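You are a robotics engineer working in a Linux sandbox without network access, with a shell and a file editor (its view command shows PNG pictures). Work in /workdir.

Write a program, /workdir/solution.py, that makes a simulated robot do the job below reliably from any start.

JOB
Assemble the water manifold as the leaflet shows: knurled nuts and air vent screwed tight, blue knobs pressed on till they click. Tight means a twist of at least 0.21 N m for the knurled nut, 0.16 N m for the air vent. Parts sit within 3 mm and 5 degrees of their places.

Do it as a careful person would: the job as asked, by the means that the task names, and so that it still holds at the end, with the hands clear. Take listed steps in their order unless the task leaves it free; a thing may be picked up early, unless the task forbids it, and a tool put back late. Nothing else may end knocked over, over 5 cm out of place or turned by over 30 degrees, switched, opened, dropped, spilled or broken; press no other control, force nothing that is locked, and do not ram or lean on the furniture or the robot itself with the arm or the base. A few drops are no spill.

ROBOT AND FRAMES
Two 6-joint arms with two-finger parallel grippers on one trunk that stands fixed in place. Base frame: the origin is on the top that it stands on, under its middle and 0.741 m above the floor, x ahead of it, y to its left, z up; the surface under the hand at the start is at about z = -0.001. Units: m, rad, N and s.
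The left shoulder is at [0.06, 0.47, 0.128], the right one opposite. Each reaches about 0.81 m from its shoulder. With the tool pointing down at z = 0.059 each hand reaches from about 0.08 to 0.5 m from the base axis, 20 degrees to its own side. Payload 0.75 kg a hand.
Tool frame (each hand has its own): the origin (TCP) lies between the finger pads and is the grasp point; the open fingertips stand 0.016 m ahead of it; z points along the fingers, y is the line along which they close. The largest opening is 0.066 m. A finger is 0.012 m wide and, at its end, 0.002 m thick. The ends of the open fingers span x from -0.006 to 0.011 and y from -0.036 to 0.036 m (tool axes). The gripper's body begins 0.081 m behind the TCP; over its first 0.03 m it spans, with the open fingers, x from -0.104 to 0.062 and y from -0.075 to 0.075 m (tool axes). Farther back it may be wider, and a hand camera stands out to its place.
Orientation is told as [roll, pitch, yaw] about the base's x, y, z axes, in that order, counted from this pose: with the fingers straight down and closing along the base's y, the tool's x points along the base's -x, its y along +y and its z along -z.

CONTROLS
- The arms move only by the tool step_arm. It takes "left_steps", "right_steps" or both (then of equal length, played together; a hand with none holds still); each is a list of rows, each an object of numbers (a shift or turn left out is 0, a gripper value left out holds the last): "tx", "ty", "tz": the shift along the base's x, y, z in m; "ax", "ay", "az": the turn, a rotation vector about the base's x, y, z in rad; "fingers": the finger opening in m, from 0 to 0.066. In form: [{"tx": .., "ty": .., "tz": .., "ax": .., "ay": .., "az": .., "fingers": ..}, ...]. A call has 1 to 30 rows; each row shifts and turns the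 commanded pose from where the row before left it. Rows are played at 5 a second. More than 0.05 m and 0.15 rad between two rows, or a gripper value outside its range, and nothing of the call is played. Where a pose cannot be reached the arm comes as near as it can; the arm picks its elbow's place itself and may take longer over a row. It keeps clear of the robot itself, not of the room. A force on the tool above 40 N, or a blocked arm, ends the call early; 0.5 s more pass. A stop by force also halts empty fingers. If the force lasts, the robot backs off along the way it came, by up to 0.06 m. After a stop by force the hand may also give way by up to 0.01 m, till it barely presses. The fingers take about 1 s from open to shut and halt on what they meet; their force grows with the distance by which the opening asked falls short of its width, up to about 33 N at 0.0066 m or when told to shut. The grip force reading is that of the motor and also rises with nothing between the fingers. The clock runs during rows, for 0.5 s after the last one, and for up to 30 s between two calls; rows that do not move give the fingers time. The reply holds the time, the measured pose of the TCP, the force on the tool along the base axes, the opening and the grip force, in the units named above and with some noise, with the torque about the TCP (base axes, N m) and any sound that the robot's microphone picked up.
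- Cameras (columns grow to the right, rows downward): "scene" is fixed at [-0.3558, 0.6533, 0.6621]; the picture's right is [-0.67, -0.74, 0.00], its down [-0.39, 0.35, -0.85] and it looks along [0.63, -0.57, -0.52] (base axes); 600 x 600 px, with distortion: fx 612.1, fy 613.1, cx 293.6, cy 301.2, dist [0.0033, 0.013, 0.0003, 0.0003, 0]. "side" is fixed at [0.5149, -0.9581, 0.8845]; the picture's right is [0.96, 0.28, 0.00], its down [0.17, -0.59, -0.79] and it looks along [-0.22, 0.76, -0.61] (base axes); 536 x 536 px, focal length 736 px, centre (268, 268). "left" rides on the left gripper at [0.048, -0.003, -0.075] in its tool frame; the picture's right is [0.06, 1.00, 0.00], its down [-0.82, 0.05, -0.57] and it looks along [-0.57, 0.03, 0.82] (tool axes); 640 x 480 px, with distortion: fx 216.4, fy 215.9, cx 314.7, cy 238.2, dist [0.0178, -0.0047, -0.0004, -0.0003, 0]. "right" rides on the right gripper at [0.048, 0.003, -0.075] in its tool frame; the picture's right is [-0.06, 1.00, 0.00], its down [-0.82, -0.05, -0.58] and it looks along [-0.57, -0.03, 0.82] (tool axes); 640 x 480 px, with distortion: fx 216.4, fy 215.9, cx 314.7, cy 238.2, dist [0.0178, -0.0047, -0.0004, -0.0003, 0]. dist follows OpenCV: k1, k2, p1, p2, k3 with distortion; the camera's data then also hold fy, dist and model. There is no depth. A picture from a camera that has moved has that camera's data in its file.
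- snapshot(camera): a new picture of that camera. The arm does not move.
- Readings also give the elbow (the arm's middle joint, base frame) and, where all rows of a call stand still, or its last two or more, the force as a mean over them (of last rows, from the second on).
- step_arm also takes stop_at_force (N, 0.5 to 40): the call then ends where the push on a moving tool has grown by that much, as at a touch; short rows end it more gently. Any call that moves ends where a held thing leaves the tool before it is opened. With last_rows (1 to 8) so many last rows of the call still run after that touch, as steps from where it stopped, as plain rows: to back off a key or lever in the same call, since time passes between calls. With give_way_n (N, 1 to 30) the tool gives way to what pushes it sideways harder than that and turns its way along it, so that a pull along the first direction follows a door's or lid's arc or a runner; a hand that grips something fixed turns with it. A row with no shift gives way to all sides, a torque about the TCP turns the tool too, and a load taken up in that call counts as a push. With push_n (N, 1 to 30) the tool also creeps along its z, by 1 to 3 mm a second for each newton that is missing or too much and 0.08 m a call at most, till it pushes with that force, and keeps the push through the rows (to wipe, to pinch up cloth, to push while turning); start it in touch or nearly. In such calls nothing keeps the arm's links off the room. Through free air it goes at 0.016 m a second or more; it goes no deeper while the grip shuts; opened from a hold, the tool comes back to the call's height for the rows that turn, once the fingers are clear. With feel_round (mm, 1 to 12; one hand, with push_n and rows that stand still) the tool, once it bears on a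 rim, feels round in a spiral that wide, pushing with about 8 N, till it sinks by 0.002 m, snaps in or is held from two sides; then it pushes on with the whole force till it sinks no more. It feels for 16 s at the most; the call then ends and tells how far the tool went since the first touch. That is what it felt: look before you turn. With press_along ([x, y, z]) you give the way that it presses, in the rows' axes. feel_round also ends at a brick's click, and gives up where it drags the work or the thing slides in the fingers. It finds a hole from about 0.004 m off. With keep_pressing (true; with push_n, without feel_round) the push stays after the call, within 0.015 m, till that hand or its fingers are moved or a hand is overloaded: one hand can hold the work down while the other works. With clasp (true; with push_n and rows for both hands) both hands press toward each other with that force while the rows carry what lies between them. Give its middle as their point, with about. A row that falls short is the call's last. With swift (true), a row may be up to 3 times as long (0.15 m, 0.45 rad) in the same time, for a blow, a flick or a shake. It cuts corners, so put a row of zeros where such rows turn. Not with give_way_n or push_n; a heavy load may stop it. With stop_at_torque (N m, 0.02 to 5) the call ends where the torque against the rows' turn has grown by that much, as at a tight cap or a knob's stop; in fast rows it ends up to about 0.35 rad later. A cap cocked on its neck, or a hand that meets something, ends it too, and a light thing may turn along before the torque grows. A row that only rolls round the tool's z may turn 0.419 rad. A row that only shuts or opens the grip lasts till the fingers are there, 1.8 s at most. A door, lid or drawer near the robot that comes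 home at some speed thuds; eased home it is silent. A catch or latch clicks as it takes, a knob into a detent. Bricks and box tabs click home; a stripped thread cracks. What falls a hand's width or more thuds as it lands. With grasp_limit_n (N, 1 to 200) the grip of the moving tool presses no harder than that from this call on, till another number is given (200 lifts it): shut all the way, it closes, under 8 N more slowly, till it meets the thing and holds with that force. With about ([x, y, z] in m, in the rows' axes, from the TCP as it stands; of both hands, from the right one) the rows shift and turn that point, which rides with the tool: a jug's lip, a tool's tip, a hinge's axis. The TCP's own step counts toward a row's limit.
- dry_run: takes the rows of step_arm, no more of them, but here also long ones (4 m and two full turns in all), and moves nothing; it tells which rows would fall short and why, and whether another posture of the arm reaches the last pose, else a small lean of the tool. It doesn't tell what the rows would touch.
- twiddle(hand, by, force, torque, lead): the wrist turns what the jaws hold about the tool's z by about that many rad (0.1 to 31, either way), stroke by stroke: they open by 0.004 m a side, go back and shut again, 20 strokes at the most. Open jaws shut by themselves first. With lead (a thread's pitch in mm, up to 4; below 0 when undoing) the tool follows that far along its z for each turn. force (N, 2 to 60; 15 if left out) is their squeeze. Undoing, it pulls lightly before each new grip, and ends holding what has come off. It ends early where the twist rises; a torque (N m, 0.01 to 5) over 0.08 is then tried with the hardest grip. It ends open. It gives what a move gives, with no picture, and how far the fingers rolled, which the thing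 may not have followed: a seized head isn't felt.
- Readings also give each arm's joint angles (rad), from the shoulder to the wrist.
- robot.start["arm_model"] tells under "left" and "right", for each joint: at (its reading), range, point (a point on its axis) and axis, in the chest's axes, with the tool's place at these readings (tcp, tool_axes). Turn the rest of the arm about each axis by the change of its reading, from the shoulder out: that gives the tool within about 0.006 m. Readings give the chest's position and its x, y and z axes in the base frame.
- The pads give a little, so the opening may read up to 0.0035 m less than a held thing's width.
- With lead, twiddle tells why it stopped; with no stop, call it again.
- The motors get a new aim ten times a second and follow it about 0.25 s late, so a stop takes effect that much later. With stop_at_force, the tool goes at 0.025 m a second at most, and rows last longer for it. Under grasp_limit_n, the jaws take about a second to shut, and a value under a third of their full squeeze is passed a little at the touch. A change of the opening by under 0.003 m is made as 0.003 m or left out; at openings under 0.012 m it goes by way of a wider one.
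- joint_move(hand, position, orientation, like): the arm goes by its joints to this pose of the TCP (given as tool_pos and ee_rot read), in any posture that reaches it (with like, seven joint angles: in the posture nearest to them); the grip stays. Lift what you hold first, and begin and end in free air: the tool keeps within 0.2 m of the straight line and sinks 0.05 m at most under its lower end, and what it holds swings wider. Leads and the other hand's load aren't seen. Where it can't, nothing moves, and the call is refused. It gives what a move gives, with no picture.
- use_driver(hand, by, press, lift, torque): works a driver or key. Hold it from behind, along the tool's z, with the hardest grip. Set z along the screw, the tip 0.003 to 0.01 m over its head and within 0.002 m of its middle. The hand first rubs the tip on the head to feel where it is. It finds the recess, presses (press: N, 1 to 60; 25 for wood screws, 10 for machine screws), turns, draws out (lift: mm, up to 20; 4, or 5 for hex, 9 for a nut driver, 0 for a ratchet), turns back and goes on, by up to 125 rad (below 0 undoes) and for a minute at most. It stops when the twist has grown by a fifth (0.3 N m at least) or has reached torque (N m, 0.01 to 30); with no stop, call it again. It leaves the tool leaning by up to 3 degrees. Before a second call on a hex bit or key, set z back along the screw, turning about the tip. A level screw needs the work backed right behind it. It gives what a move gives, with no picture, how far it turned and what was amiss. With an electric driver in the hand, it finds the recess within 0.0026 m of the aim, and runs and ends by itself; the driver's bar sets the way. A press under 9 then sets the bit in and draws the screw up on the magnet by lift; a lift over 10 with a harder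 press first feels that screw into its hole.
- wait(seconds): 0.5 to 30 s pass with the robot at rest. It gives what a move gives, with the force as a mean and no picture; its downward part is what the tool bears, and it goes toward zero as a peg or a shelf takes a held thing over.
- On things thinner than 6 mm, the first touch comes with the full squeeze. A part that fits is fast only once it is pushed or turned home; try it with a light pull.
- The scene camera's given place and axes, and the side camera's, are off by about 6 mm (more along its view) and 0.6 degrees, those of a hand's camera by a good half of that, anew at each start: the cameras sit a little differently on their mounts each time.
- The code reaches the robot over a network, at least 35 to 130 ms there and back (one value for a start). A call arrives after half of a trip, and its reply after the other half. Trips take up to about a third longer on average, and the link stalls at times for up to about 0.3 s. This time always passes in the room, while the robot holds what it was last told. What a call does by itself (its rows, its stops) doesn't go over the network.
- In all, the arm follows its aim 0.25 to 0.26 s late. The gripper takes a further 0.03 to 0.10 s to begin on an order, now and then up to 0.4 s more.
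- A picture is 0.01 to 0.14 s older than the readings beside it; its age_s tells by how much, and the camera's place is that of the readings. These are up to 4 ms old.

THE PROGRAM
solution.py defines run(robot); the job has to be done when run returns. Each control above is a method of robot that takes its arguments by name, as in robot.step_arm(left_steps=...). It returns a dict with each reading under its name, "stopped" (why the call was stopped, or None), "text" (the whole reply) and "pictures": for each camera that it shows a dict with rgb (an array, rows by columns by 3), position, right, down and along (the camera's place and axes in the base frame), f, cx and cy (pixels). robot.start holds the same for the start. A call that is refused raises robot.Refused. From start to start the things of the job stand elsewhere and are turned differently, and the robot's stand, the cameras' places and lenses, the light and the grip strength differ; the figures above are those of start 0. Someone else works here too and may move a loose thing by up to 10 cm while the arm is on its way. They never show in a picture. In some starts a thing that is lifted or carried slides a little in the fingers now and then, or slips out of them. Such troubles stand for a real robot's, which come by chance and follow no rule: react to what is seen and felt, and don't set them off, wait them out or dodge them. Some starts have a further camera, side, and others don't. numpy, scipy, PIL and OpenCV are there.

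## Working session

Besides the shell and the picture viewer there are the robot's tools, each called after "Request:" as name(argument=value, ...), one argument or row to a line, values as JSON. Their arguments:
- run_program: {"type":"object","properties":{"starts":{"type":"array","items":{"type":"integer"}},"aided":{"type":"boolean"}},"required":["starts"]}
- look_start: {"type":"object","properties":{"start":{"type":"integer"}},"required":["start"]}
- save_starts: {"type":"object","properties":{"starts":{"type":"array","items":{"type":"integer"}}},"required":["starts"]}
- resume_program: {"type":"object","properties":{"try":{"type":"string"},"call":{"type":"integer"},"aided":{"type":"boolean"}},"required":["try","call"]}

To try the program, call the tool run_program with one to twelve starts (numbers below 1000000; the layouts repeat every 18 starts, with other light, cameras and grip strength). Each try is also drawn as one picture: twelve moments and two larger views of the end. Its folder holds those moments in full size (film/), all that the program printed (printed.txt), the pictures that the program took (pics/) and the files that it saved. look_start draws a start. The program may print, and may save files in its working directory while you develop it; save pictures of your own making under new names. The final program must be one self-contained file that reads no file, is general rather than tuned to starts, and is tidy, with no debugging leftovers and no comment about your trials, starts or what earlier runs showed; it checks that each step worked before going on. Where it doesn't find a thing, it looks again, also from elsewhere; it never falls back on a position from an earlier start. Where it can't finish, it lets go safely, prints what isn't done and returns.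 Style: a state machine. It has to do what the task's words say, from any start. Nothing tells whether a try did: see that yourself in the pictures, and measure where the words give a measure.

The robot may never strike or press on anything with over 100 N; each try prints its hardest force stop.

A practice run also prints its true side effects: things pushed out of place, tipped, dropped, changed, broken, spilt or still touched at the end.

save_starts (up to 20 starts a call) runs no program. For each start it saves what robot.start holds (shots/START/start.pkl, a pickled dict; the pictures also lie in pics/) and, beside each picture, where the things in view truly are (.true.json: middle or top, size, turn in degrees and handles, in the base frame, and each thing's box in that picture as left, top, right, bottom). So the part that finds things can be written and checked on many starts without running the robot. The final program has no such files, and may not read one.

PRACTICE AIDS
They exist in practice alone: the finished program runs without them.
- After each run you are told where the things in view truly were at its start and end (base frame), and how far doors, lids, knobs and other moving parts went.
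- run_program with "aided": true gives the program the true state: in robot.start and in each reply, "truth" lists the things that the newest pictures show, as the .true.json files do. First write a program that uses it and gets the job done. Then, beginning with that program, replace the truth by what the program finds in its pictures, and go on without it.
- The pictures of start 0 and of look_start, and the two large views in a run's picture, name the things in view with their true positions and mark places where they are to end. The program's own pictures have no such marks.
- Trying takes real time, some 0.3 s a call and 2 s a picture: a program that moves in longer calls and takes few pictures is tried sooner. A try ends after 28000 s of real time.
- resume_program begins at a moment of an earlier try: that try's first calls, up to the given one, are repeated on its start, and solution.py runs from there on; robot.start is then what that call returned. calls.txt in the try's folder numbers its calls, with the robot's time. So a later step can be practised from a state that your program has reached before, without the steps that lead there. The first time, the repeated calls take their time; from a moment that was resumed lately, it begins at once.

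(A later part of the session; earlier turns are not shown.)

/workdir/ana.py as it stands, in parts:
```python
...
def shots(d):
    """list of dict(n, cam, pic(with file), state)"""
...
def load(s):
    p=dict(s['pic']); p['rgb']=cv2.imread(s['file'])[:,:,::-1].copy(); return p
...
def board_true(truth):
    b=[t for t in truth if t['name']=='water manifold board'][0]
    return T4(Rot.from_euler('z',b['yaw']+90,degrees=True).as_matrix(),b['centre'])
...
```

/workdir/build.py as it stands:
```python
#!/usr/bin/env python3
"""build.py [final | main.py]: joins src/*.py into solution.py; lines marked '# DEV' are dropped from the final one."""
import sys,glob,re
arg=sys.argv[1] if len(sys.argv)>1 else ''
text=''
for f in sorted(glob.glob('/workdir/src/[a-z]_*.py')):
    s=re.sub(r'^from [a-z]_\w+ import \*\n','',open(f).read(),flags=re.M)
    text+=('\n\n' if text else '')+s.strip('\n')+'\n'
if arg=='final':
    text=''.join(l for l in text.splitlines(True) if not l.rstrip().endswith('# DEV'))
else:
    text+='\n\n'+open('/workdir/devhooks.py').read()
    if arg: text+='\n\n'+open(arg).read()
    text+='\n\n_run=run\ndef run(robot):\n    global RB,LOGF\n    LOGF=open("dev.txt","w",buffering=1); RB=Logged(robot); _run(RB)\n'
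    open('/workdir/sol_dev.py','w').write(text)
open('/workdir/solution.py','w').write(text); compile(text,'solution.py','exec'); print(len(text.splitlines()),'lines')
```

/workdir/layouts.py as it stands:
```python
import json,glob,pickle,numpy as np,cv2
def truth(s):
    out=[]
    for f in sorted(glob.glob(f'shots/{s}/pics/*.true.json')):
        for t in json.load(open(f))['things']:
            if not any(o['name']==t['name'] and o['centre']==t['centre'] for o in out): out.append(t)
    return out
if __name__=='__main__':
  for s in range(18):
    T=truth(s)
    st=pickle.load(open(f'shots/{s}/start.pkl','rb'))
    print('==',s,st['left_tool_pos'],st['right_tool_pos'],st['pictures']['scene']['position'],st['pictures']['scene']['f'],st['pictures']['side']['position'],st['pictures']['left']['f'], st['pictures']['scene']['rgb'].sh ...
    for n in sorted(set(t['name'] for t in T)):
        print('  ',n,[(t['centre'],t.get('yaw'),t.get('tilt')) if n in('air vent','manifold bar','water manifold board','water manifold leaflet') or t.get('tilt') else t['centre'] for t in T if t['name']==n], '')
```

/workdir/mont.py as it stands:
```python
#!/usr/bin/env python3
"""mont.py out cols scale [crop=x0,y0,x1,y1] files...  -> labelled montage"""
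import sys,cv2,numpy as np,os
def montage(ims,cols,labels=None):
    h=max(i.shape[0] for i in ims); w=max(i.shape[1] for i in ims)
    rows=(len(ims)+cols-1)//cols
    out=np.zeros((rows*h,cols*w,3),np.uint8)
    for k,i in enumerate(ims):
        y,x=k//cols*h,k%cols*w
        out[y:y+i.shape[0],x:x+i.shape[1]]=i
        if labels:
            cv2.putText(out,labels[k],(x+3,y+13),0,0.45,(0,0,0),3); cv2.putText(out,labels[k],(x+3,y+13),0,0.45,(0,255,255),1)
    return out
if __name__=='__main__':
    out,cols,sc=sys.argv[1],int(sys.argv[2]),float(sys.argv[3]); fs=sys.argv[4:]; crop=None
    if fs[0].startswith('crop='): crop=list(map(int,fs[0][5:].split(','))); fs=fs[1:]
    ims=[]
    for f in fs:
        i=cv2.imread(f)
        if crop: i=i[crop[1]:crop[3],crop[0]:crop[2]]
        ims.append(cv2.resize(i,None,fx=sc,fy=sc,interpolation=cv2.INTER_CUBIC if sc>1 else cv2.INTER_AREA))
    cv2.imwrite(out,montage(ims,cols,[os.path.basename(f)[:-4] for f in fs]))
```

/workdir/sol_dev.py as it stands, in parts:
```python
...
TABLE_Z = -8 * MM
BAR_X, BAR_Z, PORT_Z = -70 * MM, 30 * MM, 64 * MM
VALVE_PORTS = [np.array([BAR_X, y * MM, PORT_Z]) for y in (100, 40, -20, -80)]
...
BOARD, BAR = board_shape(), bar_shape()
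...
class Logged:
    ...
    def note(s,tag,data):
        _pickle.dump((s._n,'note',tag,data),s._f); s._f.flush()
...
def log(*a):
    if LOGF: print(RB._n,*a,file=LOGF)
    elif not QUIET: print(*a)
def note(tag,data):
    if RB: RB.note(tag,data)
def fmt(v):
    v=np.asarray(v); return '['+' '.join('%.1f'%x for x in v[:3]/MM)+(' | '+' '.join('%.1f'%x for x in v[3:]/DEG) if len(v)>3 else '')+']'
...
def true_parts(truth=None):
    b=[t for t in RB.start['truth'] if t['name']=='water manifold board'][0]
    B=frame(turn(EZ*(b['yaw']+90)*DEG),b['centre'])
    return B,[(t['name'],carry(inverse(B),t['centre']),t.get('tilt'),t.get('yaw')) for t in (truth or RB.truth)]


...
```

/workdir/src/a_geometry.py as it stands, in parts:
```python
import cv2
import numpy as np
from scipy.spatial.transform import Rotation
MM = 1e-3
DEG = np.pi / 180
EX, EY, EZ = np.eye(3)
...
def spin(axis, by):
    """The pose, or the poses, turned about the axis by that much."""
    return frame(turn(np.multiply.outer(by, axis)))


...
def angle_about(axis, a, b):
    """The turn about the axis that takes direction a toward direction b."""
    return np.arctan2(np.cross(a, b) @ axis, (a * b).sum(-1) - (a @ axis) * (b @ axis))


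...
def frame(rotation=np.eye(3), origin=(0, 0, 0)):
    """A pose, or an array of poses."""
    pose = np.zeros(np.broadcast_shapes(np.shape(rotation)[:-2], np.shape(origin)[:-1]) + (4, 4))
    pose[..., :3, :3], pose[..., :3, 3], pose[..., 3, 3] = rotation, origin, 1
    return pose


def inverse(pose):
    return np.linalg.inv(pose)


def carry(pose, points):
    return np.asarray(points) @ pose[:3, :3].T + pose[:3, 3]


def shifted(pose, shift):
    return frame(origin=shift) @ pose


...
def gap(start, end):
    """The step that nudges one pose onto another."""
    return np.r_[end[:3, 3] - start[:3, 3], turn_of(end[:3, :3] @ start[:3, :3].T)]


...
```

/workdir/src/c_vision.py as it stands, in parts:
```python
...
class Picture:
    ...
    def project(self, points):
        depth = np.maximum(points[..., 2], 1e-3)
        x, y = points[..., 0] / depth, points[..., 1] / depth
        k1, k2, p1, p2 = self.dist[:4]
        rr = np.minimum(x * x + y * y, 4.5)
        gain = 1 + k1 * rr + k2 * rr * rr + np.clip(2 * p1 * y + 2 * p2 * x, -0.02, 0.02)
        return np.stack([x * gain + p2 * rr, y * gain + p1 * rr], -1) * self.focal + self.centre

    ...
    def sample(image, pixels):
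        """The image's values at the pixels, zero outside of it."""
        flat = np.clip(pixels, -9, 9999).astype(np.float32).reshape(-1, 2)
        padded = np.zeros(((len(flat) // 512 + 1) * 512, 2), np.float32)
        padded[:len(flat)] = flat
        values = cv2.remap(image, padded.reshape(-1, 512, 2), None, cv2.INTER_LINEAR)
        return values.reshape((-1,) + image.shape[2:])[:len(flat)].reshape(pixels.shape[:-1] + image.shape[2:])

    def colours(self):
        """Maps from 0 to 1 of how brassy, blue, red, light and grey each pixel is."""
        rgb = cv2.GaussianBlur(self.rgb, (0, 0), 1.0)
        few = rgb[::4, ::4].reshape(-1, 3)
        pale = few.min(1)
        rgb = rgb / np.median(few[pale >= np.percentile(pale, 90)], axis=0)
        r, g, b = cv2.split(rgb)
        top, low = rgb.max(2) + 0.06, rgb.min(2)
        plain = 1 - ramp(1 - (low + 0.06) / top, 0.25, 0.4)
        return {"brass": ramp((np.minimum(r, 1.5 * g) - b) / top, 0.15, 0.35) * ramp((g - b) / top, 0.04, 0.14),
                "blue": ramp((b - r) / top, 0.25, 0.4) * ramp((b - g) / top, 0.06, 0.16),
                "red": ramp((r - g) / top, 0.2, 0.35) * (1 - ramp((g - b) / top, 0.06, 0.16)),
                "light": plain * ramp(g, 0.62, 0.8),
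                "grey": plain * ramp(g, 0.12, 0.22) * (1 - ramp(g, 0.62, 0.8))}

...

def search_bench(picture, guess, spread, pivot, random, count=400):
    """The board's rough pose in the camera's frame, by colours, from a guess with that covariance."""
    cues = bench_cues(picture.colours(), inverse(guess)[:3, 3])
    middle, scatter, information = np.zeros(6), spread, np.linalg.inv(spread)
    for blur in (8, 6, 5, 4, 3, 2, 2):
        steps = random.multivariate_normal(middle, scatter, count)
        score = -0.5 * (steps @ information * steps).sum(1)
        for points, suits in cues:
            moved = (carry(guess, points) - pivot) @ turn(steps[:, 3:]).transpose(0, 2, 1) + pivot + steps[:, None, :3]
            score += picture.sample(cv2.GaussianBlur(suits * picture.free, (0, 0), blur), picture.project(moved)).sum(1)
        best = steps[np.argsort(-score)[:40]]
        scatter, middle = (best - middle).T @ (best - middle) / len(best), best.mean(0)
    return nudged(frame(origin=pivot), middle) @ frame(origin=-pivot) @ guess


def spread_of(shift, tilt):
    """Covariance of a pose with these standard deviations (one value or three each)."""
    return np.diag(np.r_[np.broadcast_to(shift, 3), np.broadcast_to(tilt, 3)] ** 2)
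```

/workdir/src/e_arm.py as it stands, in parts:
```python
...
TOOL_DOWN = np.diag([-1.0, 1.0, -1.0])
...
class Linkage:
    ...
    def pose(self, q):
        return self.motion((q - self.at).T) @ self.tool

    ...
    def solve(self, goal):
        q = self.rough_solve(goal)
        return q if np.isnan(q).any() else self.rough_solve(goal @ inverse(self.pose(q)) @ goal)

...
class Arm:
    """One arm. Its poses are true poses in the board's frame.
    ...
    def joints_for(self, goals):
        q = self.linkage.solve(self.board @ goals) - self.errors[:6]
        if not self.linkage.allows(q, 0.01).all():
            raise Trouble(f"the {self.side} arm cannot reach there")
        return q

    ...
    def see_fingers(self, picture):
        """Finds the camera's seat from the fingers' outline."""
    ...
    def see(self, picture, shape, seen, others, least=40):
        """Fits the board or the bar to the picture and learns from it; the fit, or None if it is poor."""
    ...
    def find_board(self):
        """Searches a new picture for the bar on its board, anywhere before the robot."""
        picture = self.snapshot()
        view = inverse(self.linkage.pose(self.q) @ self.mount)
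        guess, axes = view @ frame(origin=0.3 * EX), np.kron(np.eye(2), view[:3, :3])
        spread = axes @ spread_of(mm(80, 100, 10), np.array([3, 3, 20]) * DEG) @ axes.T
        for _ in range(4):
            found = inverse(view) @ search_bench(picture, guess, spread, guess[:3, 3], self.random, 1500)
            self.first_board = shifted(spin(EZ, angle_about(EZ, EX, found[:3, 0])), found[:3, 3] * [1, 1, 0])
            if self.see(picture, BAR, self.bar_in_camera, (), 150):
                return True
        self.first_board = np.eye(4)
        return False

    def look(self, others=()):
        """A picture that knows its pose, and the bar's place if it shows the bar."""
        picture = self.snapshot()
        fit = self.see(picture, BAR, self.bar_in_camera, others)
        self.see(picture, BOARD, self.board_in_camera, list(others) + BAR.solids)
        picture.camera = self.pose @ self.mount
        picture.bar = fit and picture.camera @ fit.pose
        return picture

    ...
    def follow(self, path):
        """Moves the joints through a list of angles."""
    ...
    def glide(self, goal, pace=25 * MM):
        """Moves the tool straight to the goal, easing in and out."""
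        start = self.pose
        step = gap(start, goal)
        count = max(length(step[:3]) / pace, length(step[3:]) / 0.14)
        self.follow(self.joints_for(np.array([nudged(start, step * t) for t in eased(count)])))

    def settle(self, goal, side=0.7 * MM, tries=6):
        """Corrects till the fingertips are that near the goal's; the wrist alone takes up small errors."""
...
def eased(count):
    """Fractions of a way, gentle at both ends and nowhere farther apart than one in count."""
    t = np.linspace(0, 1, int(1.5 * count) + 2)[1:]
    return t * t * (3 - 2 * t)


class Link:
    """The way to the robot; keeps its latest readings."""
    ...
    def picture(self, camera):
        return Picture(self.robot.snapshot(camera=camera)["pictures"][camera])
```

```bash
cd /workdir && python3 layouts.py | head -80; ls shots | head -50; ls runs
```

```text
== 0 [0.311, 0.1708, 0.2431] [0.35, -0.057, 0.2408] [-0.3558  0.6533  0.6621] 612.1 [ 0.5149 -0.9581  0.8845] 216.4 (600, 600, 3)
   air vent [([0.089, -0.209, 0.018], -160.0, 108)] 
   knurled nut [[0.322, 0.239, 0.015], [0.377, 0.039, 0.015], [0.41, 0.2, 0.015], [0.385, -0.047, 0.015]] 
   manifold bar [([0.195, -0.016, 0.039], -93.0, 0)] 
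   valve insert [[0.127, 0.173, 0.03], [0.133, 0.231, 0.03], [0.221, 0.234, 0.03], [0.36, 0.173, 0.03]] 
   valve knob [[0.177, -0.259, 0.017], [0.252, -0.263, 0.017], [0.294, 0.051, 0.017], [0.322, -0.029, 0.017]] 
   water manifold board [([0.265, -0.019, 0.007], -93.0, 0)] 
   water manifold leaflet [([0.576, 0.218, 0.132], -94.0, 0)] 
== 1 [0.3261, 0.1394, 0.2343] [0.336, -0.1116, 0.2334] [-0.2351 -0.3735  0.8705] 681.1 [0.923  0.0602 0.6529] 216.4 (600, 600, 3)
   air vent [([0.193, -0.177, 0.014], 129.0, 90)] 
   knurled nut [[0.111, 0.23, 0.007], [0.368, -0.026, 0.007], [0.4, 0.216, 0.007], [0.382, 0.085, 0.007]] 
   teal t-shirt [[0.48, -0.228, 0.022]] 
   valve insert [[0.161, 0.254, 0.021], [0.185, 0.199, 0.021], [0.22, 0.245, 0.021], [0.246, 0.172, 0.021]] 
   valve knob [[0.1, -0.23, 0.008], ([0.035, -0.218, 0.007], -128.0, 24), [0.261, -0.109, 0.008], [0.248, -0.001, 0.008]] 
   water manifold board [([0.222, -0.013, -0.001], -98.0, 0)] 
   water manifold leaflet [([0.563, 0.139, 0.123], -99.0, 0)] 
== 2 [0.3145, 0.1634, 0.2378] [0.3453, -0.0796, 0.2366] [0.8937 0.3926 0.6251] 633.1 [-0.6134  0.7308  1.4858] 216.4 (600, 600, 3)
   air vent [([0.403, -0.199, 0.029], -79.0, 0)] 
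   knurled nut [[0.258, 0.271, 0.01], ([0.398, 0.176, 0.009], 24.0, 31), [0.335, 0.268, 0.01], [0.339, -0.01, 0.01]] 
   manifold bar [([0.203, 0.009, 0.034], -79.0, 0)] 
   valve insert [[0.079, 0.154, 0.017], [0.163, 0.217, 0.025], ([0.075, -0.059, 0.003], 96.0, 104), [0.345, 0.059, 0.025]] 
   valve knob [[0.202, -0.215, 0.012], [0.356, -0.214, 0.012], ([0.419, 0.09, 0.01], -44.0, 20), [0.273, 0.117, 0.012]] 
   water manifold board [([0.271, 0.024, 0.002], -79.0, 0)] 
   water manifold leaflet [([0.551, 0.276, 0.127], -79.0, 0)] 
== 3 [0.2777, 0.0858, 0.2804] [0.3137, -0.164, 0.2437] [-0.2316 -0.5773  0.7863] 707.4 [0.7893 0.4304 0.679 ] 216.4 (600, 600, 3)
   air vent [([0.31, -0.293, 0.023], 169.0, 90)] 
   knurled nut [[0.32, 0.191, 0.016], [0.254, -0.111, 0.016], ([0.439, 0.18, 0.015], -125.0, 31), [0.359, 0.007, 0.016]] 
   manifold bar [([0.167, -0.028, 0.04], -102.0, 0)] 
   teal t-shirt [[0.48, -0.271, 0.032]] 
   valve insert [[0.123, 0.147, 0.031], [0.178, 0.172, 0.031], ([0.078, 0.248, 0.009], -104.0, 104), [0.365, 0.103, 0.031]] 
   valve knob [[0.21, -0.301, 0.018], ([0.031, -0.261, 0.016], 76.0, 23), [0.255, -0.042, 0.018], [0.353, -0.102, 0.018]] 
   water manifold board [([0.235, -0.041, 0.008], -102.0, 0)] 
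== 4 [0.3409, 0.0987, 0.2368] [0.3068, -0.1776, 0.2385] [ 1.054  -0.5283  0.95  ] 809.7 [-0.2453  0.6111  1.2375] 216.4 (600, 600, 3)
   air vent [([0.295, -0.266, 0.018], 164.0, 90)] 
   knurled nut [[0.31, 0.205, 0.011], ([0.434, 0.045, 0.008], -158.0, 24), [0.358, 0.218, 0.011], [0.384, -0.026, 0.011]] 
   manifold bar [([0.217, -0.05, 0.035], -82.0, 0)] 
   valve insert [[0.104, 0.095, 0.018], [0.139, 0.183, 0.026], [0.231, 0.214, 0.026], [0.381, 0.09, 0.026]] 
   valve knob [[0.374, -0.258, 0.012], ([0.158, -0.255, 0.011], -117.0, 22), [0.446, -0.193, 0.012], [0.319, 0.101, 0.012]] 
   water manifold board [([0.287, -0.039, 0.003], -82.0, 0)] 
   water manifold leaflet [([0.566, 0.24, 0.127], -84.0, 0)] 
== 5 [0.3518, 0.2269, 0.2358] [0.3493, -0.0632, 0.2339] [0.9807 0.6589 1.0908] 808.2 [-0.0826  1.5474  1.0392] 216.4 (600, 600, 3)
   air vent [([0.425, -0.182, 0.027], -90.0, 0)] 
   knurled nut [[0.392, 0.301, 0.008], [0.466, 0.184, 0.008], ([0.506, 0.069, 0.004], -9.0, 16), [0.476, -0.087, 0.008]] 
   manifold bar [([0.271, 0.063, 0.032], -90.0, 0)] 
   valve insert [[0.18, 0.317, 0.015], [0.209, 0.257, 0.023], [0.302, 0.319, 0.023], [0.371, 0.126, 0.023]] 
   valve knob [[0.259, -0.142, 0.01], [0.34, -0.181, 0.01], [0.361, 0.025, 0.01], [0.44, 0.085, 0.01]] 
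   water manifold board [([0.341, 0.064, 0.0], -90.0, 0)] 
   water manifold leaflet [([0.651, 0.312, 0.125], -94.0, 0)] 
== 6 [0.3077, 0.1766, 0.237] [0.3378, -0.1089, 0.2672] [ 1.1061 -0.1385  1.0896] 809.7 [ 0.01   -0.185   1.0276] 216.4 (600, 600, 3)
   air vent [([0.071, -0.157, 0.008], 2.0, 90)] 
   knurled nut [[0.319, 0.223, 0.009], [0.35, 0.094, 0.009], ([0.46, 0.224, 0.006], -70.0, 19), [0.392, 0.188, 0.009]] 
   manifold bar [([0.239, -0.024, 0.033], -88.0, 0)] 
   valve insert [[0.236, 0.239, 0.024], ([0.098, 0.225, 0.002], -88.0, 104), [0.239, 0.162, 0.024], [0.446, 0.077, 0.024]] 
   valve knob [[0.215, -0.241, 0.01], [0.363, -0.267, 0.01], [0.345, -0.12, 0.01], [0.378, 0.042, 0.01]] 
   water manifold board [([0.309, -0.021, 0.001], -88.0, 0)] 
   water manifold leaflet [([0.62, 0.223, 0.126], -88.0, 0)] 
== 7 [0.3106, 0.1708, 0.2418] [0.3337, -0.1178, 0.2685] [ 1.1341 -0.0368  0.9958] 794.5 [-0.3685  0.6896  1.1458] 216.4 (600, 600, 3)
   air vent [([0.319, -0.234, 0.021], 166.0, 90)] 
   knurled nut [[0.292, 0.241, 0.014], [0.313, 0.025, 0.014], [0.362, 0.245, 0.014], [0.372, -0.158, 0.014]] 
   manifold bar [([0.2, -0.01, 0.038], -87.0, 0)] 
   valve insert [[0.12, 0.223, 0.029], [0.1, 0.167, 0.021], [0.181, 0.192, 0.029], [0.377, 0.13, 0.029]] 
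   valve knob [[0.259, -0.257, 0.016], ([0.126, -0.235, 0.014], 62.0, 23), [0.285, 0.083, 0.016], [0.311, 0.16, 0.016]] 
   water manifold board [([0.269, -0.005, 0.006], -87.0, 0)] 
   water manifold leaflet [([0.531, 0.266, 0.131], -85.0, 0)] 
== 8 [0.3142, 0.165, 0.243] [0.3276, -0.1359, 0.2434] [-0.1958 -0.4758  0.7346] 707.4 [1.0636 0.4539 1.0427] 216.4 (600, 600, 3)
   air vent [([0.262, -0.222, 0.023], 163.0, 90)] 
   knurled nut [[0.442, 0.235, 0.016], [0.432, 0.046, 0.016], ([0.517, 0.22, 0.014], -48.0, 28), [0.357, -0.019, 0.016]] 
   manifold bar [([0.239, 0.022, 0.04], -103.0, 0)] 
   teal t-shirt [[0.547, -0.229, 0.032]] 
   valve insert [[0.377, 0.233, 0.031], [0.224, 0.218, 0.031], [0.327, 0.264, 0.031], [0.314, 0.208, 0.031]] 
   valve knob [([0.092, -0.198, 0.014], -60.0, 16), [0.174, -0.211, 0.017], [0.419, -0.152, 0.017], [0.386, 0.12, 0.017]] 
   water manifold board [([0.308, 0.007, 0.008], -103.0, 0)] 
== 9 [0.3302, 0.1293, 0.2357] [0.331, -0.1281, 0.2573] [0.857  0.3769 1.199 ] 809.7 [-0.3369  0.9205  0.9053] 216.4 (600, 600, 3)
   air vent [([0.457, -0.261, 0.015], -71.0, 90)] 
   knurled nut [[0.273, 0.204, 0.008], [0.245, 0.153, 0.008], [0.34, 0.213, 0.008], [0.36, 0.063, 0.008]] 
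   manifold bar [([0.205, -0.038, 0.032], -81.0, 0)] 
   valve insert [[0.087, 0.207, 0.023], [0.079, 0.159, 0.015], [0.211, 0.23, 0.023], [0.202, 0.162, 0.023]] 
   valve knob [[0.24, -0.279, 0.01], [0.35, -0.274, 0.01], ([0.459, -0.186, 0.008], 59.0, 21), [0.327, 0.154, 0.01]] 
   water manifold board [([0.274, -0.025, 0.0], -81.0, 0)] 
   water manifold leaflet [([0.54, 0.245, 0.125], -81.0, 0)] 
0
1
10
11
12
13
14
15
16
17
2
3
4
5
6
7
8
9
002_start10
003_start0
004_start0
004_start10
004_start2
005_start1
006_start13
006_start14
006_start2
007_start0
008_start0
009_start5
010_start5
011_start5
012_start0
012_start1
012_start16
012_start4
012_start5
013_start0
014_start0
```

Request:
run_program(
  starts=[2,5],
  aided=true,
)

```text
start 2: the program ran to its end; ended at 145 s after 81 calls; force stops 0; side effects: none; picture: runs/015_start2/film.png
truly, at the start (base frame, m): valve insert middle [0.079, 0.154, 0.017], turned 12.0 degrees; valve insert middle [0.163, 0.217, 0.025], turned -41.0 degrees; valve insert middle [0.075, -0.059, 0.003], turned 96.0 degrees; valve insert middle [0.345, 0.059, 0.025], turned 168.0 degrees; knurled nut middle [0.258, 0.271, 0.01], turned -79.0 degrees; valve knob middle [0.202, -0.215, 0.012], turned 128.0 degrees; knurled nut middle [0.398, 0.176, 0.009], turned 24.0 degrees; valve knob middle [0.356, -0.214, 0.012], turned -177.0 degrees; knurled nut middle [0.335, 0.268, 0.01], turned 92.0 degrees; valve knob middle [0.419, 0.09, 0.01], turned -44.0 degrees; knurled nut middle [0.339, -0.01, 0.01], turned 151.0 degrees; valve knob middle [0.273, 0.117, 0.012], turned -122.0 degrees; air vent middle [0.403, -0.199, 0.029], turned -79.0 degrees; manifold bar middle [0.203, 0.009, 0.034], turned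 -79.0 degrees; water manifold board middle [0.271, 0.024, 0.002], turned -79.0 degrees; water manifold leaflet middle [0.551, 0.276, 0.127], turned -79.0 degrees
truly, at the end (base frame, m): valve insert middle [0.079, 0.154, 0.017], turned 12.0 degrees; valve insert middle [0.163, 0.217, 0.025], turned -41.0 degrees; valve insert middle [0.075, -0.059, 0.003], turned 96.0 degrees; valve insert middle [0.345, 0.059, 0.025], turned 168.0 degrees; knurled nut middle [0.258, 0.271, 0.01], turned -79.0 degrees; valve knob middle [0.202, -0.215, 0.012], turned 128.0 degrees; knurled nut middle [0.398, 0.176, 0.009], turned 24.0 degrees; valve knob middle [0.356, -0.214, 0.012], turned -177.0 degrees; knurled nut middle [0.335, 0.268, 0.01], turned 92.0 degrees; valve knob middle [0.419, 0.09, 0.01], turned -44.0 degrees; knurled nut middle [0.339, -0.01, 0.01], turned 151.0 degrees; valve knob middle [0.273, 0.117, 0.012], turned -122.0 degrees; air vent middle [0.403, -0.199, 0.029], turned -79.0 degrees; water manifold leaflet middle [0.553, 0.276, 0.127], turned -78.0 degrees; folded teal t-shirt middle [0.606, -0.376, 0.029], turned 102.0 degrees; folded teal t-shirt middle [0.604, -0.371, 0.008], turned 100.0 degrees

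start 5: the program ran to its end; ended at 129 s after 72 calls; force stops 0; side effects: none; picture: runs/015_start5/film.png
truly, at the start (base frame, m): valve insert middle [0.18, 0.317, 0.015], turned 38.0 degrees; valve insert middle [0.209, 0.257, 0.023], turned 122.0 degrees; valve insert middle [0.302, 0.319, 0.023], turned -90.0 degrees; valve insert middle [0.371, 0.126, 0.023], turned -132.0 degrees; knurled nut middle [0.392, 0.301, 0.008], turned 17.0 degrees; valve knob middle [0.259, -0.142, 0.01], turned 71.0 degrees; knurled nut middle [0.466, 0.184, 0.008], turned 36.0 degrees; valve knob middle [0.34, -0.181, 0.01], turned -90.0 degrees; knurled nut middle [0.506, 0.069, 0.004], turned -9.0 degrees; valve knob middle [0.361, 0.025, 0.01], turned -75.0 degrees; knurled nut middle [0.476, -0.087, 0.008], turned 52.0 degrees; valve knob middle [0.44, 0.085, 0.01], turned 93.0 degrees; air vent middle [0.425, -0.182, 0.027], turned -90.0 degrees; manifold bar middle [0.271, 0.063, 0.032], turned -90.0 degrees; water manifold board middle [0.341, 0.064, 0.0], turned -90.0 degrees; water manifold leaflet middle [0.651, 0.312, 0.125], turned -94.0 degrees
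truly, at the end (base frame, m): valve insert middle [0.18, 0.317, 0.015], turned 38.0 degrees; valve insert middle [0.209, 0.257, 0.023], turned 122.0 degrees; valve insert middle [0.302, 0.319, 0.023], turned -90.0 degrees; valve insert middle [0.371, 0.126, 0.023], turned -132.0 degrees; knurled nut middle [0.392, 0.301, 0.008], turned 17.0 degrees; valve knob middle [0.259, -0.142, 0.01], turned 71.0 degrees; knurled nut middle [0.466, 0.184, 0.008], turned 36.0 degrees; valve knob middle [0.34, -0.181, 0.01], turned -90.0 degrees; knurled nut middle [0.506, 0.069, 0.004], turned -9.0 degrees; valve knob middle [0.361, 0.025, 0.01], turned -75.0 degrees; knurled nut middle [0.476, -0.087, 0.008], turned 52.0 degrees; valve knob middle [0.44, 0.085, 0.01], turned 93.0 degrees; air vent middle [0.425, -0.182, 0.027], turned -90.0 degrees; folded teal t-shirt middle [0.589, -0.396, 0.027], turned 90.0 degrees; manifold bar middle [0.271, 0.063, 0.032], turned -90.0 degrees; folded teal t-shirt middle [0.588, -0.39, 0.006], turned 89.0 degrees
```

```bash
cd /workdir && cut -c1-150 runs/015_start2/dev.txt | head -70; echo; grep -v see runs/015_start5/dev.txt | cut -c1-150 | head -40; ls runs/015_start2/pics; python3 mont.py v/a.png 4 0.6 $(ls runs/015_start2/pics/*.png | grep -v 000_)
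```

```text
5 fingers True
6   see left bar 0.00 n 0 [-0.0 0.0 0.0 | 0.0 0.0 0.0]
6   see left bar 0.00 n 0 [0.0 0.0 0.0 | 0.0 -0.0 -0.0]
6   see left bar 0.00 n 0 [-0.0 0.0 0.0 | 0.0 0.0 0.0]
6   see left bar 0.00 n 0 [0.0 0.0 0.0 | -0.0 0.0 -0.0]
6 board False 3.601782134
8   see left bar 0.11 n 5 [-2.5 1.2 3.4 | 0.4 -0.4 1.3]
10   see left bar 0.00 n 0 [-0.0 0.0 0.0 | 0.0 -0.0 0.0]
12   see left bar 0.09 n 9 [-4.5 -3.2 2.1 | 0.6 0.8 -0.4]
14   see left bar 0.00 n 0 [0.0 0.0 -0.0 | 0.0 0.0 0.0]
16   see left bar 0.00 n 0 [0.0 -0.0 -0.0 | 0.0 -0.0 0.0]
18   see left bar 0.16 n 1 [4.2 -2.9 -1.0 | 0.4 0.2 0.6]
18 result left [-271.0 -24.0 -2.0 | 0.0 0.0 -11.0] [0. 0. 0. 0. 0. 0.] [0.0 0.0 0.0]
22     settle [-0.3 0.3 -0.5 | -0.1 0.2 -0.1]
27     settle [0.8 0.7 0.2 | -0.0 -0.2 -0.1]
28     settle [-0.1 -0.7 1.1 | 0.1 -0.1 -0.3]
29     settle [-0.1 1.2 1.1 | 0.5 -0.1 0.3]
30     settle [0.6 -1.6 1.6 | -0.2 -0.2 -0.3]
31     settle [-0.6 -0.2 1.9 | 0.2 0.1 -0.3]
36     settle [0.8 0.7 -1.6 | -0.1 0.1 0.1]
37     settle [0.3 0.2 0.6 | 0.1 0.2 0.2]
41 fingers True
42   see right bar 0.00 n 0 [0.0 0.0 0.0 | -0.0 -0.0 0.0]
42   see right bar 0.00 n 0 [-0.0 -0.0 -0.0 | 0.0 0.0 -0.0]
42   see right bar 0.00 n 0 [0.0 0.0 0.0 | -0.0 0.0 -0.0]
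42   see right bar 0.00 n 0 [0.0 0.0 0.0 | 0.0 0.0 -0.0]
42 board False 3.6998418190000004
44   see right bar 0.15 n 9 [-5.4 8.6 5.0 | -0.8 1.3 -1.8]
46   see right bar 0.00 n 0 [-0.0 0.0 0.0 | 0.0 0.0 0.0]
48   see right bar 0.06 n 9 [-1.0 -0.9 -1.0 | 0.1 -0.2 0.4]
50   see right bar 0.00 n 0 [0.0 0.0 0.0 | 0.0 0.0 -0.0]
52   see right bar 0.00 n 0 [0.0 0.0 0.0 | 0.0 -0.0 -0.0]
54   see right bar 0.00 n 0 [0.0 0.0 0.0 | 0.0 0.0 -0.0]
54 result right [-271.0 -24.0 -2.0 | 0.0 0.0 -11.0] [0. 0. 0. 0. 0. 0.] [0.0 0.0 0.0]
58     settle [-0.8 -0.0 0.7 | -0.1 0.1 -0.1]
59     settle [0.3 -0.7 0.9 | -0.1 0.0 -0.3]
60     settle [0.2 1.1 1.5 | 0.3 0.1 -0.4]
61     settle [1.1 0.1 2.1 | 0.1 -0.2 0.1]
62     settle [0.8 -0.2 2.1 | 0.1 -0.2 0.1]
63     settle [0.8 -0.2 2.1 | 0.1 -0.2 0.1]
69     settle [-0.3 -0.5 0.5 | 0.1 0.1 -0.1]
74     settle [-0.7 -1.5 -2.0 | -0.2 0.2 -0.2]
75     settle [-0.7 -1.5 -2.0 | -0.2 0.2 -0.2]
76     settle [-1.6 -0.3 -2.0 | 0.1 0.4 0.2]
77     settle [0.4 -1.0 1.0 | -0.1 -0.1 -0.2]
78     settle [0.8 0.7 1.7 | 0.3 -0.2 -0.1]
79     settle [-0.1 -0.0 0.9 | 0.1 0.1 0.2]

5 fingers True
6 board False 3.6168334769999997
18 result left [-341.0 -64.0 -0.0 | -0.0 -0.0 -0.0] [-0. -0. -0. -0. -0. -0.] [-0.0 -0.0 -0.0]
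22     settle [0.3 -0.1 -0.5 | 0.0 -0.1 -0.1]
27     settle [0.3 0.1 0.4 | -0.2 -0.0 0.1]
32     settle [0.2 1.2 -2.0 | -0.1 0.1 0.2]
33     settle [0.7 1.0 2.0 | 0.4 -0.3 -0.2]
34     settle [-0.0 -0.0 2.0 | 0.1 -0.1 -0.2]
38 fingers True
39 board False 3.740927173000001
51 result right [-341.0 -64.0 0.0 | 0.0 0.0 0.0] [0. 0. 0. 0. 0. 0.] [0.0 0.0 0.0]
55     settle [0.9 0.5 0.5 | 0.1 0.3 0.0]
56     settle [0.5 0.1 1.4 | 0.1 0.3 0.0]
61     settle [-0.5 -0.0 -1.5 | 0.1 -0.1 -0.1]
62     settle [0.1 0.3 0.5 | 0.1 -0.1 0.2]
67     settle [1.0 -0.3 0.6 | 0.2 0.0 -0.2]
68     settle [0.2 0.7 0.6 | 0.5 0.2 0.1]
69     settle [-0.9 -0.6 1.9 | 0.1 0.6 -0.2]
70     settle [-0.0 0.0 1.9 | 0.2 0.4 0.2]
000_left.json
000_left.png
000_right.json
000_right.png
000_scene.json
000_scene.png
000_side.json
000_side.png
006_left.json
006_left.png
007_left.json
007_left.png
010_left.json
010_left.png
013_left.json
013_left.png
015_left.json
015_left.png
018_left.json
018_left.png
020_left.json
020_left.png
023_left.json
023_left.png
052_right.json
052_right.png
053_right.json
053_right.png
056_right.json
056_right.png
059_right.json
059_right.png
061_right.json
061_right.png
064_right.json
064_right.png
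066_right.json
066_right.png
069_right.json
069_right.png
```

View /workdir/v/a.png

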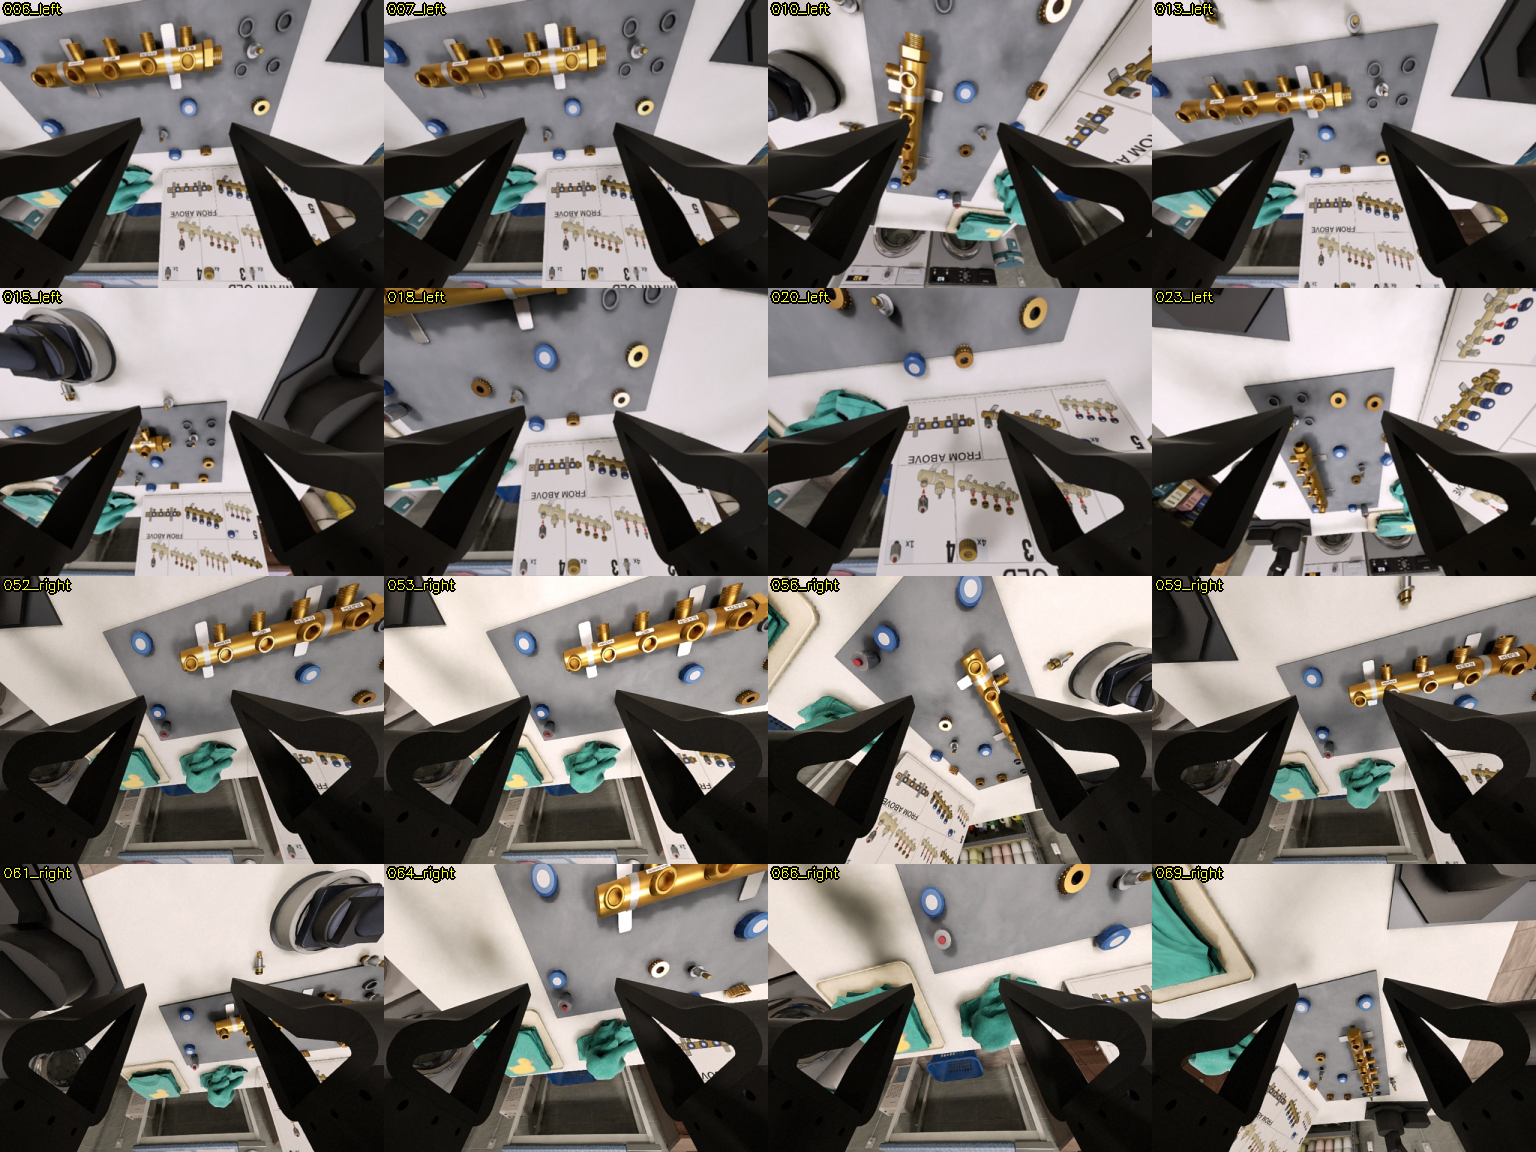

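View /workdir/runs/015_start2/film.png

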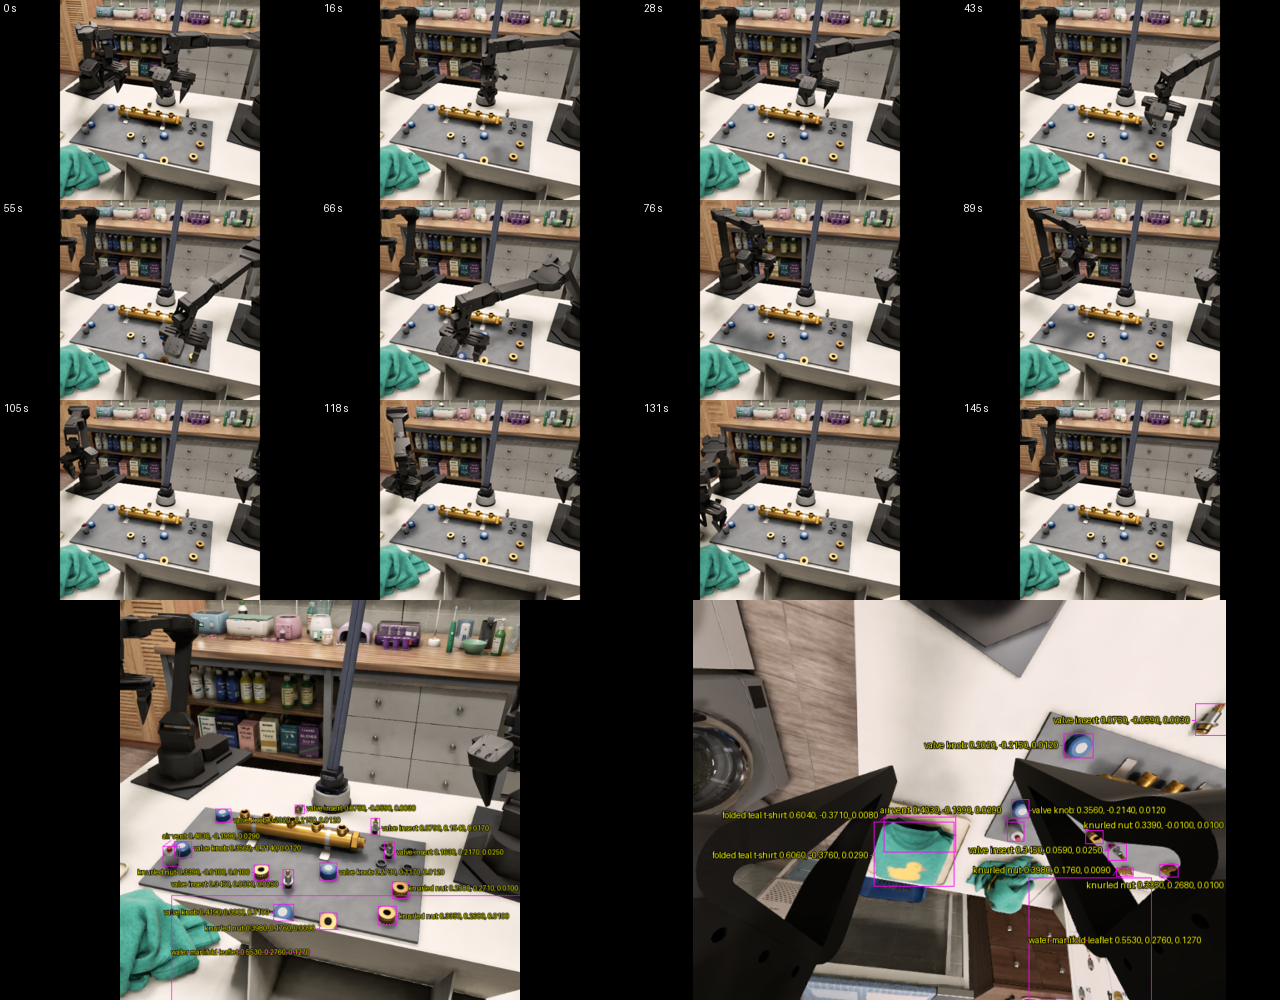

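```bash
cd /workdir && python3 - <<'E'
import re
p='src/c_vision.py'; s=open(p).read()
s=s.replace('''def search_bench(picture, guess, spread, pivot, random, count=400):''','''def search_bench(picture, guess, spread, pivot, random):''').replace("scatter, count)","scatter, 400)")
s=s.replace('''def spread_of(''','''def board_guesses(picture, camera):
    """Rough poses of the board in the base frame, from the largest patch of brass before the robot."""
    grid = np.stack(np.meshgrid(np.arange(0.03, 0.5, 0.004), np.arange(-0.36, 0.36, 0.004), 0.04), -1)[:, :, 0]
    brass = picture.sample(picture.colours["brass"] * picture.free, picture.project(carry(inverse(camera), grid)))
    count, labels = cv2.connectedComponents(cv2.morphologyEx(np.uint8(brass > 0.5), cv2.MORPH_CLOSE, np.ones((6, 2))))
    if count < 2:
        return []
    patch = grid[labels == 1 + np.bincount(labels.ravel())[1:].argmax()]
    along = np.linalg.svd(patch - patch.mean(0), full_matrices=False)[2][0]
    turned = spin(EZ, angle_about(EZ, EY, along * np.sign(along[1])))
    x, y, _ = carry(inverse(turned), patch).T
    return [turned @ frame(origin=[np.median(x) - BAR_X, middle, 0])
            for middle in ((y.min() + y.max()) / 2, y.min() + BAR_HALF, y.max() - BAR_HALF)]


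def spread_of(''')
s=s.replace("    def colours(self):","    @cached_property\n    def colours(self):").replace("picture.colours()","picture.colours")
open(p,'w').write(s)
p='src/a_geometry.py'; s=open(p).read(); s=s.replace("import cv2\n","from functools import cached_property\n\nimport cv2\n",1); open(p,'w').write(s)
p='src/b_things.py'; s=open(p).read(); s=s.replace("BAR_X, BAR_Z, PORT_Z = -70 * MM, 30 * MM, 64 * MM","BAR_X, BAR_Z, BAR_HALF, PORT_Z = -70 * MM, 30 * MM, 152 * MM, 64 * MM"); open(p,'w').write(s)
p='src/e_arm.py'; s=open(p).read()
a=s.index('        view = inverse(self.linkage.pose(self.q) @ self.mount)'); b=s.index('    def look(')
s=s[:a]+'''        for self.first_board in board_guesses(picture, self.linkage.pose(self.q) @ self.mount):
            if self.see(picture, BAR, self.bar_in_camera, (), 150):
                return True
        self.first_board = np.eye(4)
        return False

'''+s[b:]
open(p,'w').write(s)
E
cat > exp/s1.py <<'E'
MAXCALLS=200; MAXSECS=900
def run(robot):
    link=Link(robot); arms=[Arm(link,h) for h in('left','right')]
    def go(a,x,y,z,yaw,lean=0,base=False):
        g=shifted(spin(EZ,a.sign*yaw*DEG)@spin(EY,-lean*DEG)@frame(TOOL_DOWN),[x,a.sign*y,z])
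        q=a.linkage.solve(g) if base else a.joints_for(g)
        a.follow(a.q+np.outer(eased(abs(q-a.q).max()/.11),q-a.q))
    go(arms[1],.25,.42,.25,-30,base=True)
    for a in arms:
        go(a,.2,.07,.24,0); log('fingers',a.see_fingers(link.picture(a.side))); t=_time.process_time(); ok=a.find_board(); log('board',ok,_time.process_time()-t)
        if not ok: continue
        for v in ((-.12,.13,.2,0,-22),(-.06,.13,.2,0,0),(-.0,.13,.2,0,20),(-.0,.3,.2,-90)):
            go(a,*v); p=a.look(); note('cam',(a.side,p.camera,a.mount))
        log('result',a.side,fmt(gap(true_parts()[0],a.board)),(a.errors[:6]/DEG).round(1),fmt(a.errors[18:]))
        for k in range(3):
            r=(.33,.43,.52)[k]; t=a.random.uniform(.95,1.25); g=inverse(a.board)@frame(TOOL_DOWN,a.linkage.shoulder*[1,1,0]+[r*np.cos(t),-a.sign*r*np.sin(t),.105])
            a.glide(shifted(g,.05*EZ),.04); a.glide(shifted(g,.025*EZ),.02); a.glide(shifted(g,.005*EZ),.012); a.glide(g); a.settle(g); a.glide(shifted(g,.015*EZ),.012)
        go(a,.25,.42,.25,-30,base=True)
E
python3 build.py exp/s1.py
cat > exp/off.py <<'E'
import sys; sys.path.insert(0,'/workdir')
from sol_dev import *
import ana, sol_dev
class Fake:
    def __init__(s,d):
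        s.start,s.shots=ana.shots(d)
        for c in s.start['pictures']: s.start['pictures'][c]['rgb']=np.zeros((9,9,3),np.uint8)
        s.link=Link(s); s.arms={h:Arm(s.link,h) for h in('left','right')}
    def at(s,k):
        s.k=k; sh=s.shots[k]; s.link.reply=sh['state']; return s.arms[sh['cam']]
    def snapshot(s,camera): return {'pictures':{camera:ana.load(s.shots[s.k])}}
E
cat > exp/t1.py <<'E'
from off import *
for d in sys.argv[1:]:
    f=Fake(d)
    for k in (1,9):
        a=f.at(k); a.see_fingers(f.link.picture(a.side)); print(d,a.side,a.find_board(),fmt(gap(ana.board_true(f.start['truth']),a.board)))
E
cd exp && OMP_NUM_THREADS=1 python3 t1.py ../runs/015_start*
```

```text
813 lines
  see left bar 0.73 n 373 [2.3 5.9 -0.0 | 1.8 0.4 1.1]
../runs/015_start2 left True [8.2 3.0 1.4 | 0.0 0.0 -1.3]
  see right bar 0.86 n 439 [-12.2 4.6 0.8 | 0.9 1.6 0.8]
../runs/015_start2 right True [-0.7 -4.3 -2.0 | 0.0 0.0 -0.3]
  see left bar 0.67 n 267 [0.8 -8.7 -4.0 | -4.4 1.4 0.3]
../runs/015_start5 left True [-12.6 -11.4 -2.0 | 0.0 -0.0 -1.9]
  see right bar 0.76 n 247 [23.8 -10.1 0.7 | -4.7 -3.6 -1.4]
../runs/015_start5 right True [-6.2 9.1 -2.9 | -0.0 -0.0 0.2]
```

```bash
cd /workdir && sed -i 's/((-.12,.13,.2,0,-22)/((max(-.12,.18-a.board[0,3]),.13,.2,0,-22)/' exp/s1.py && python3 build.py exp/s1.py
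```

```text
813 lines
```

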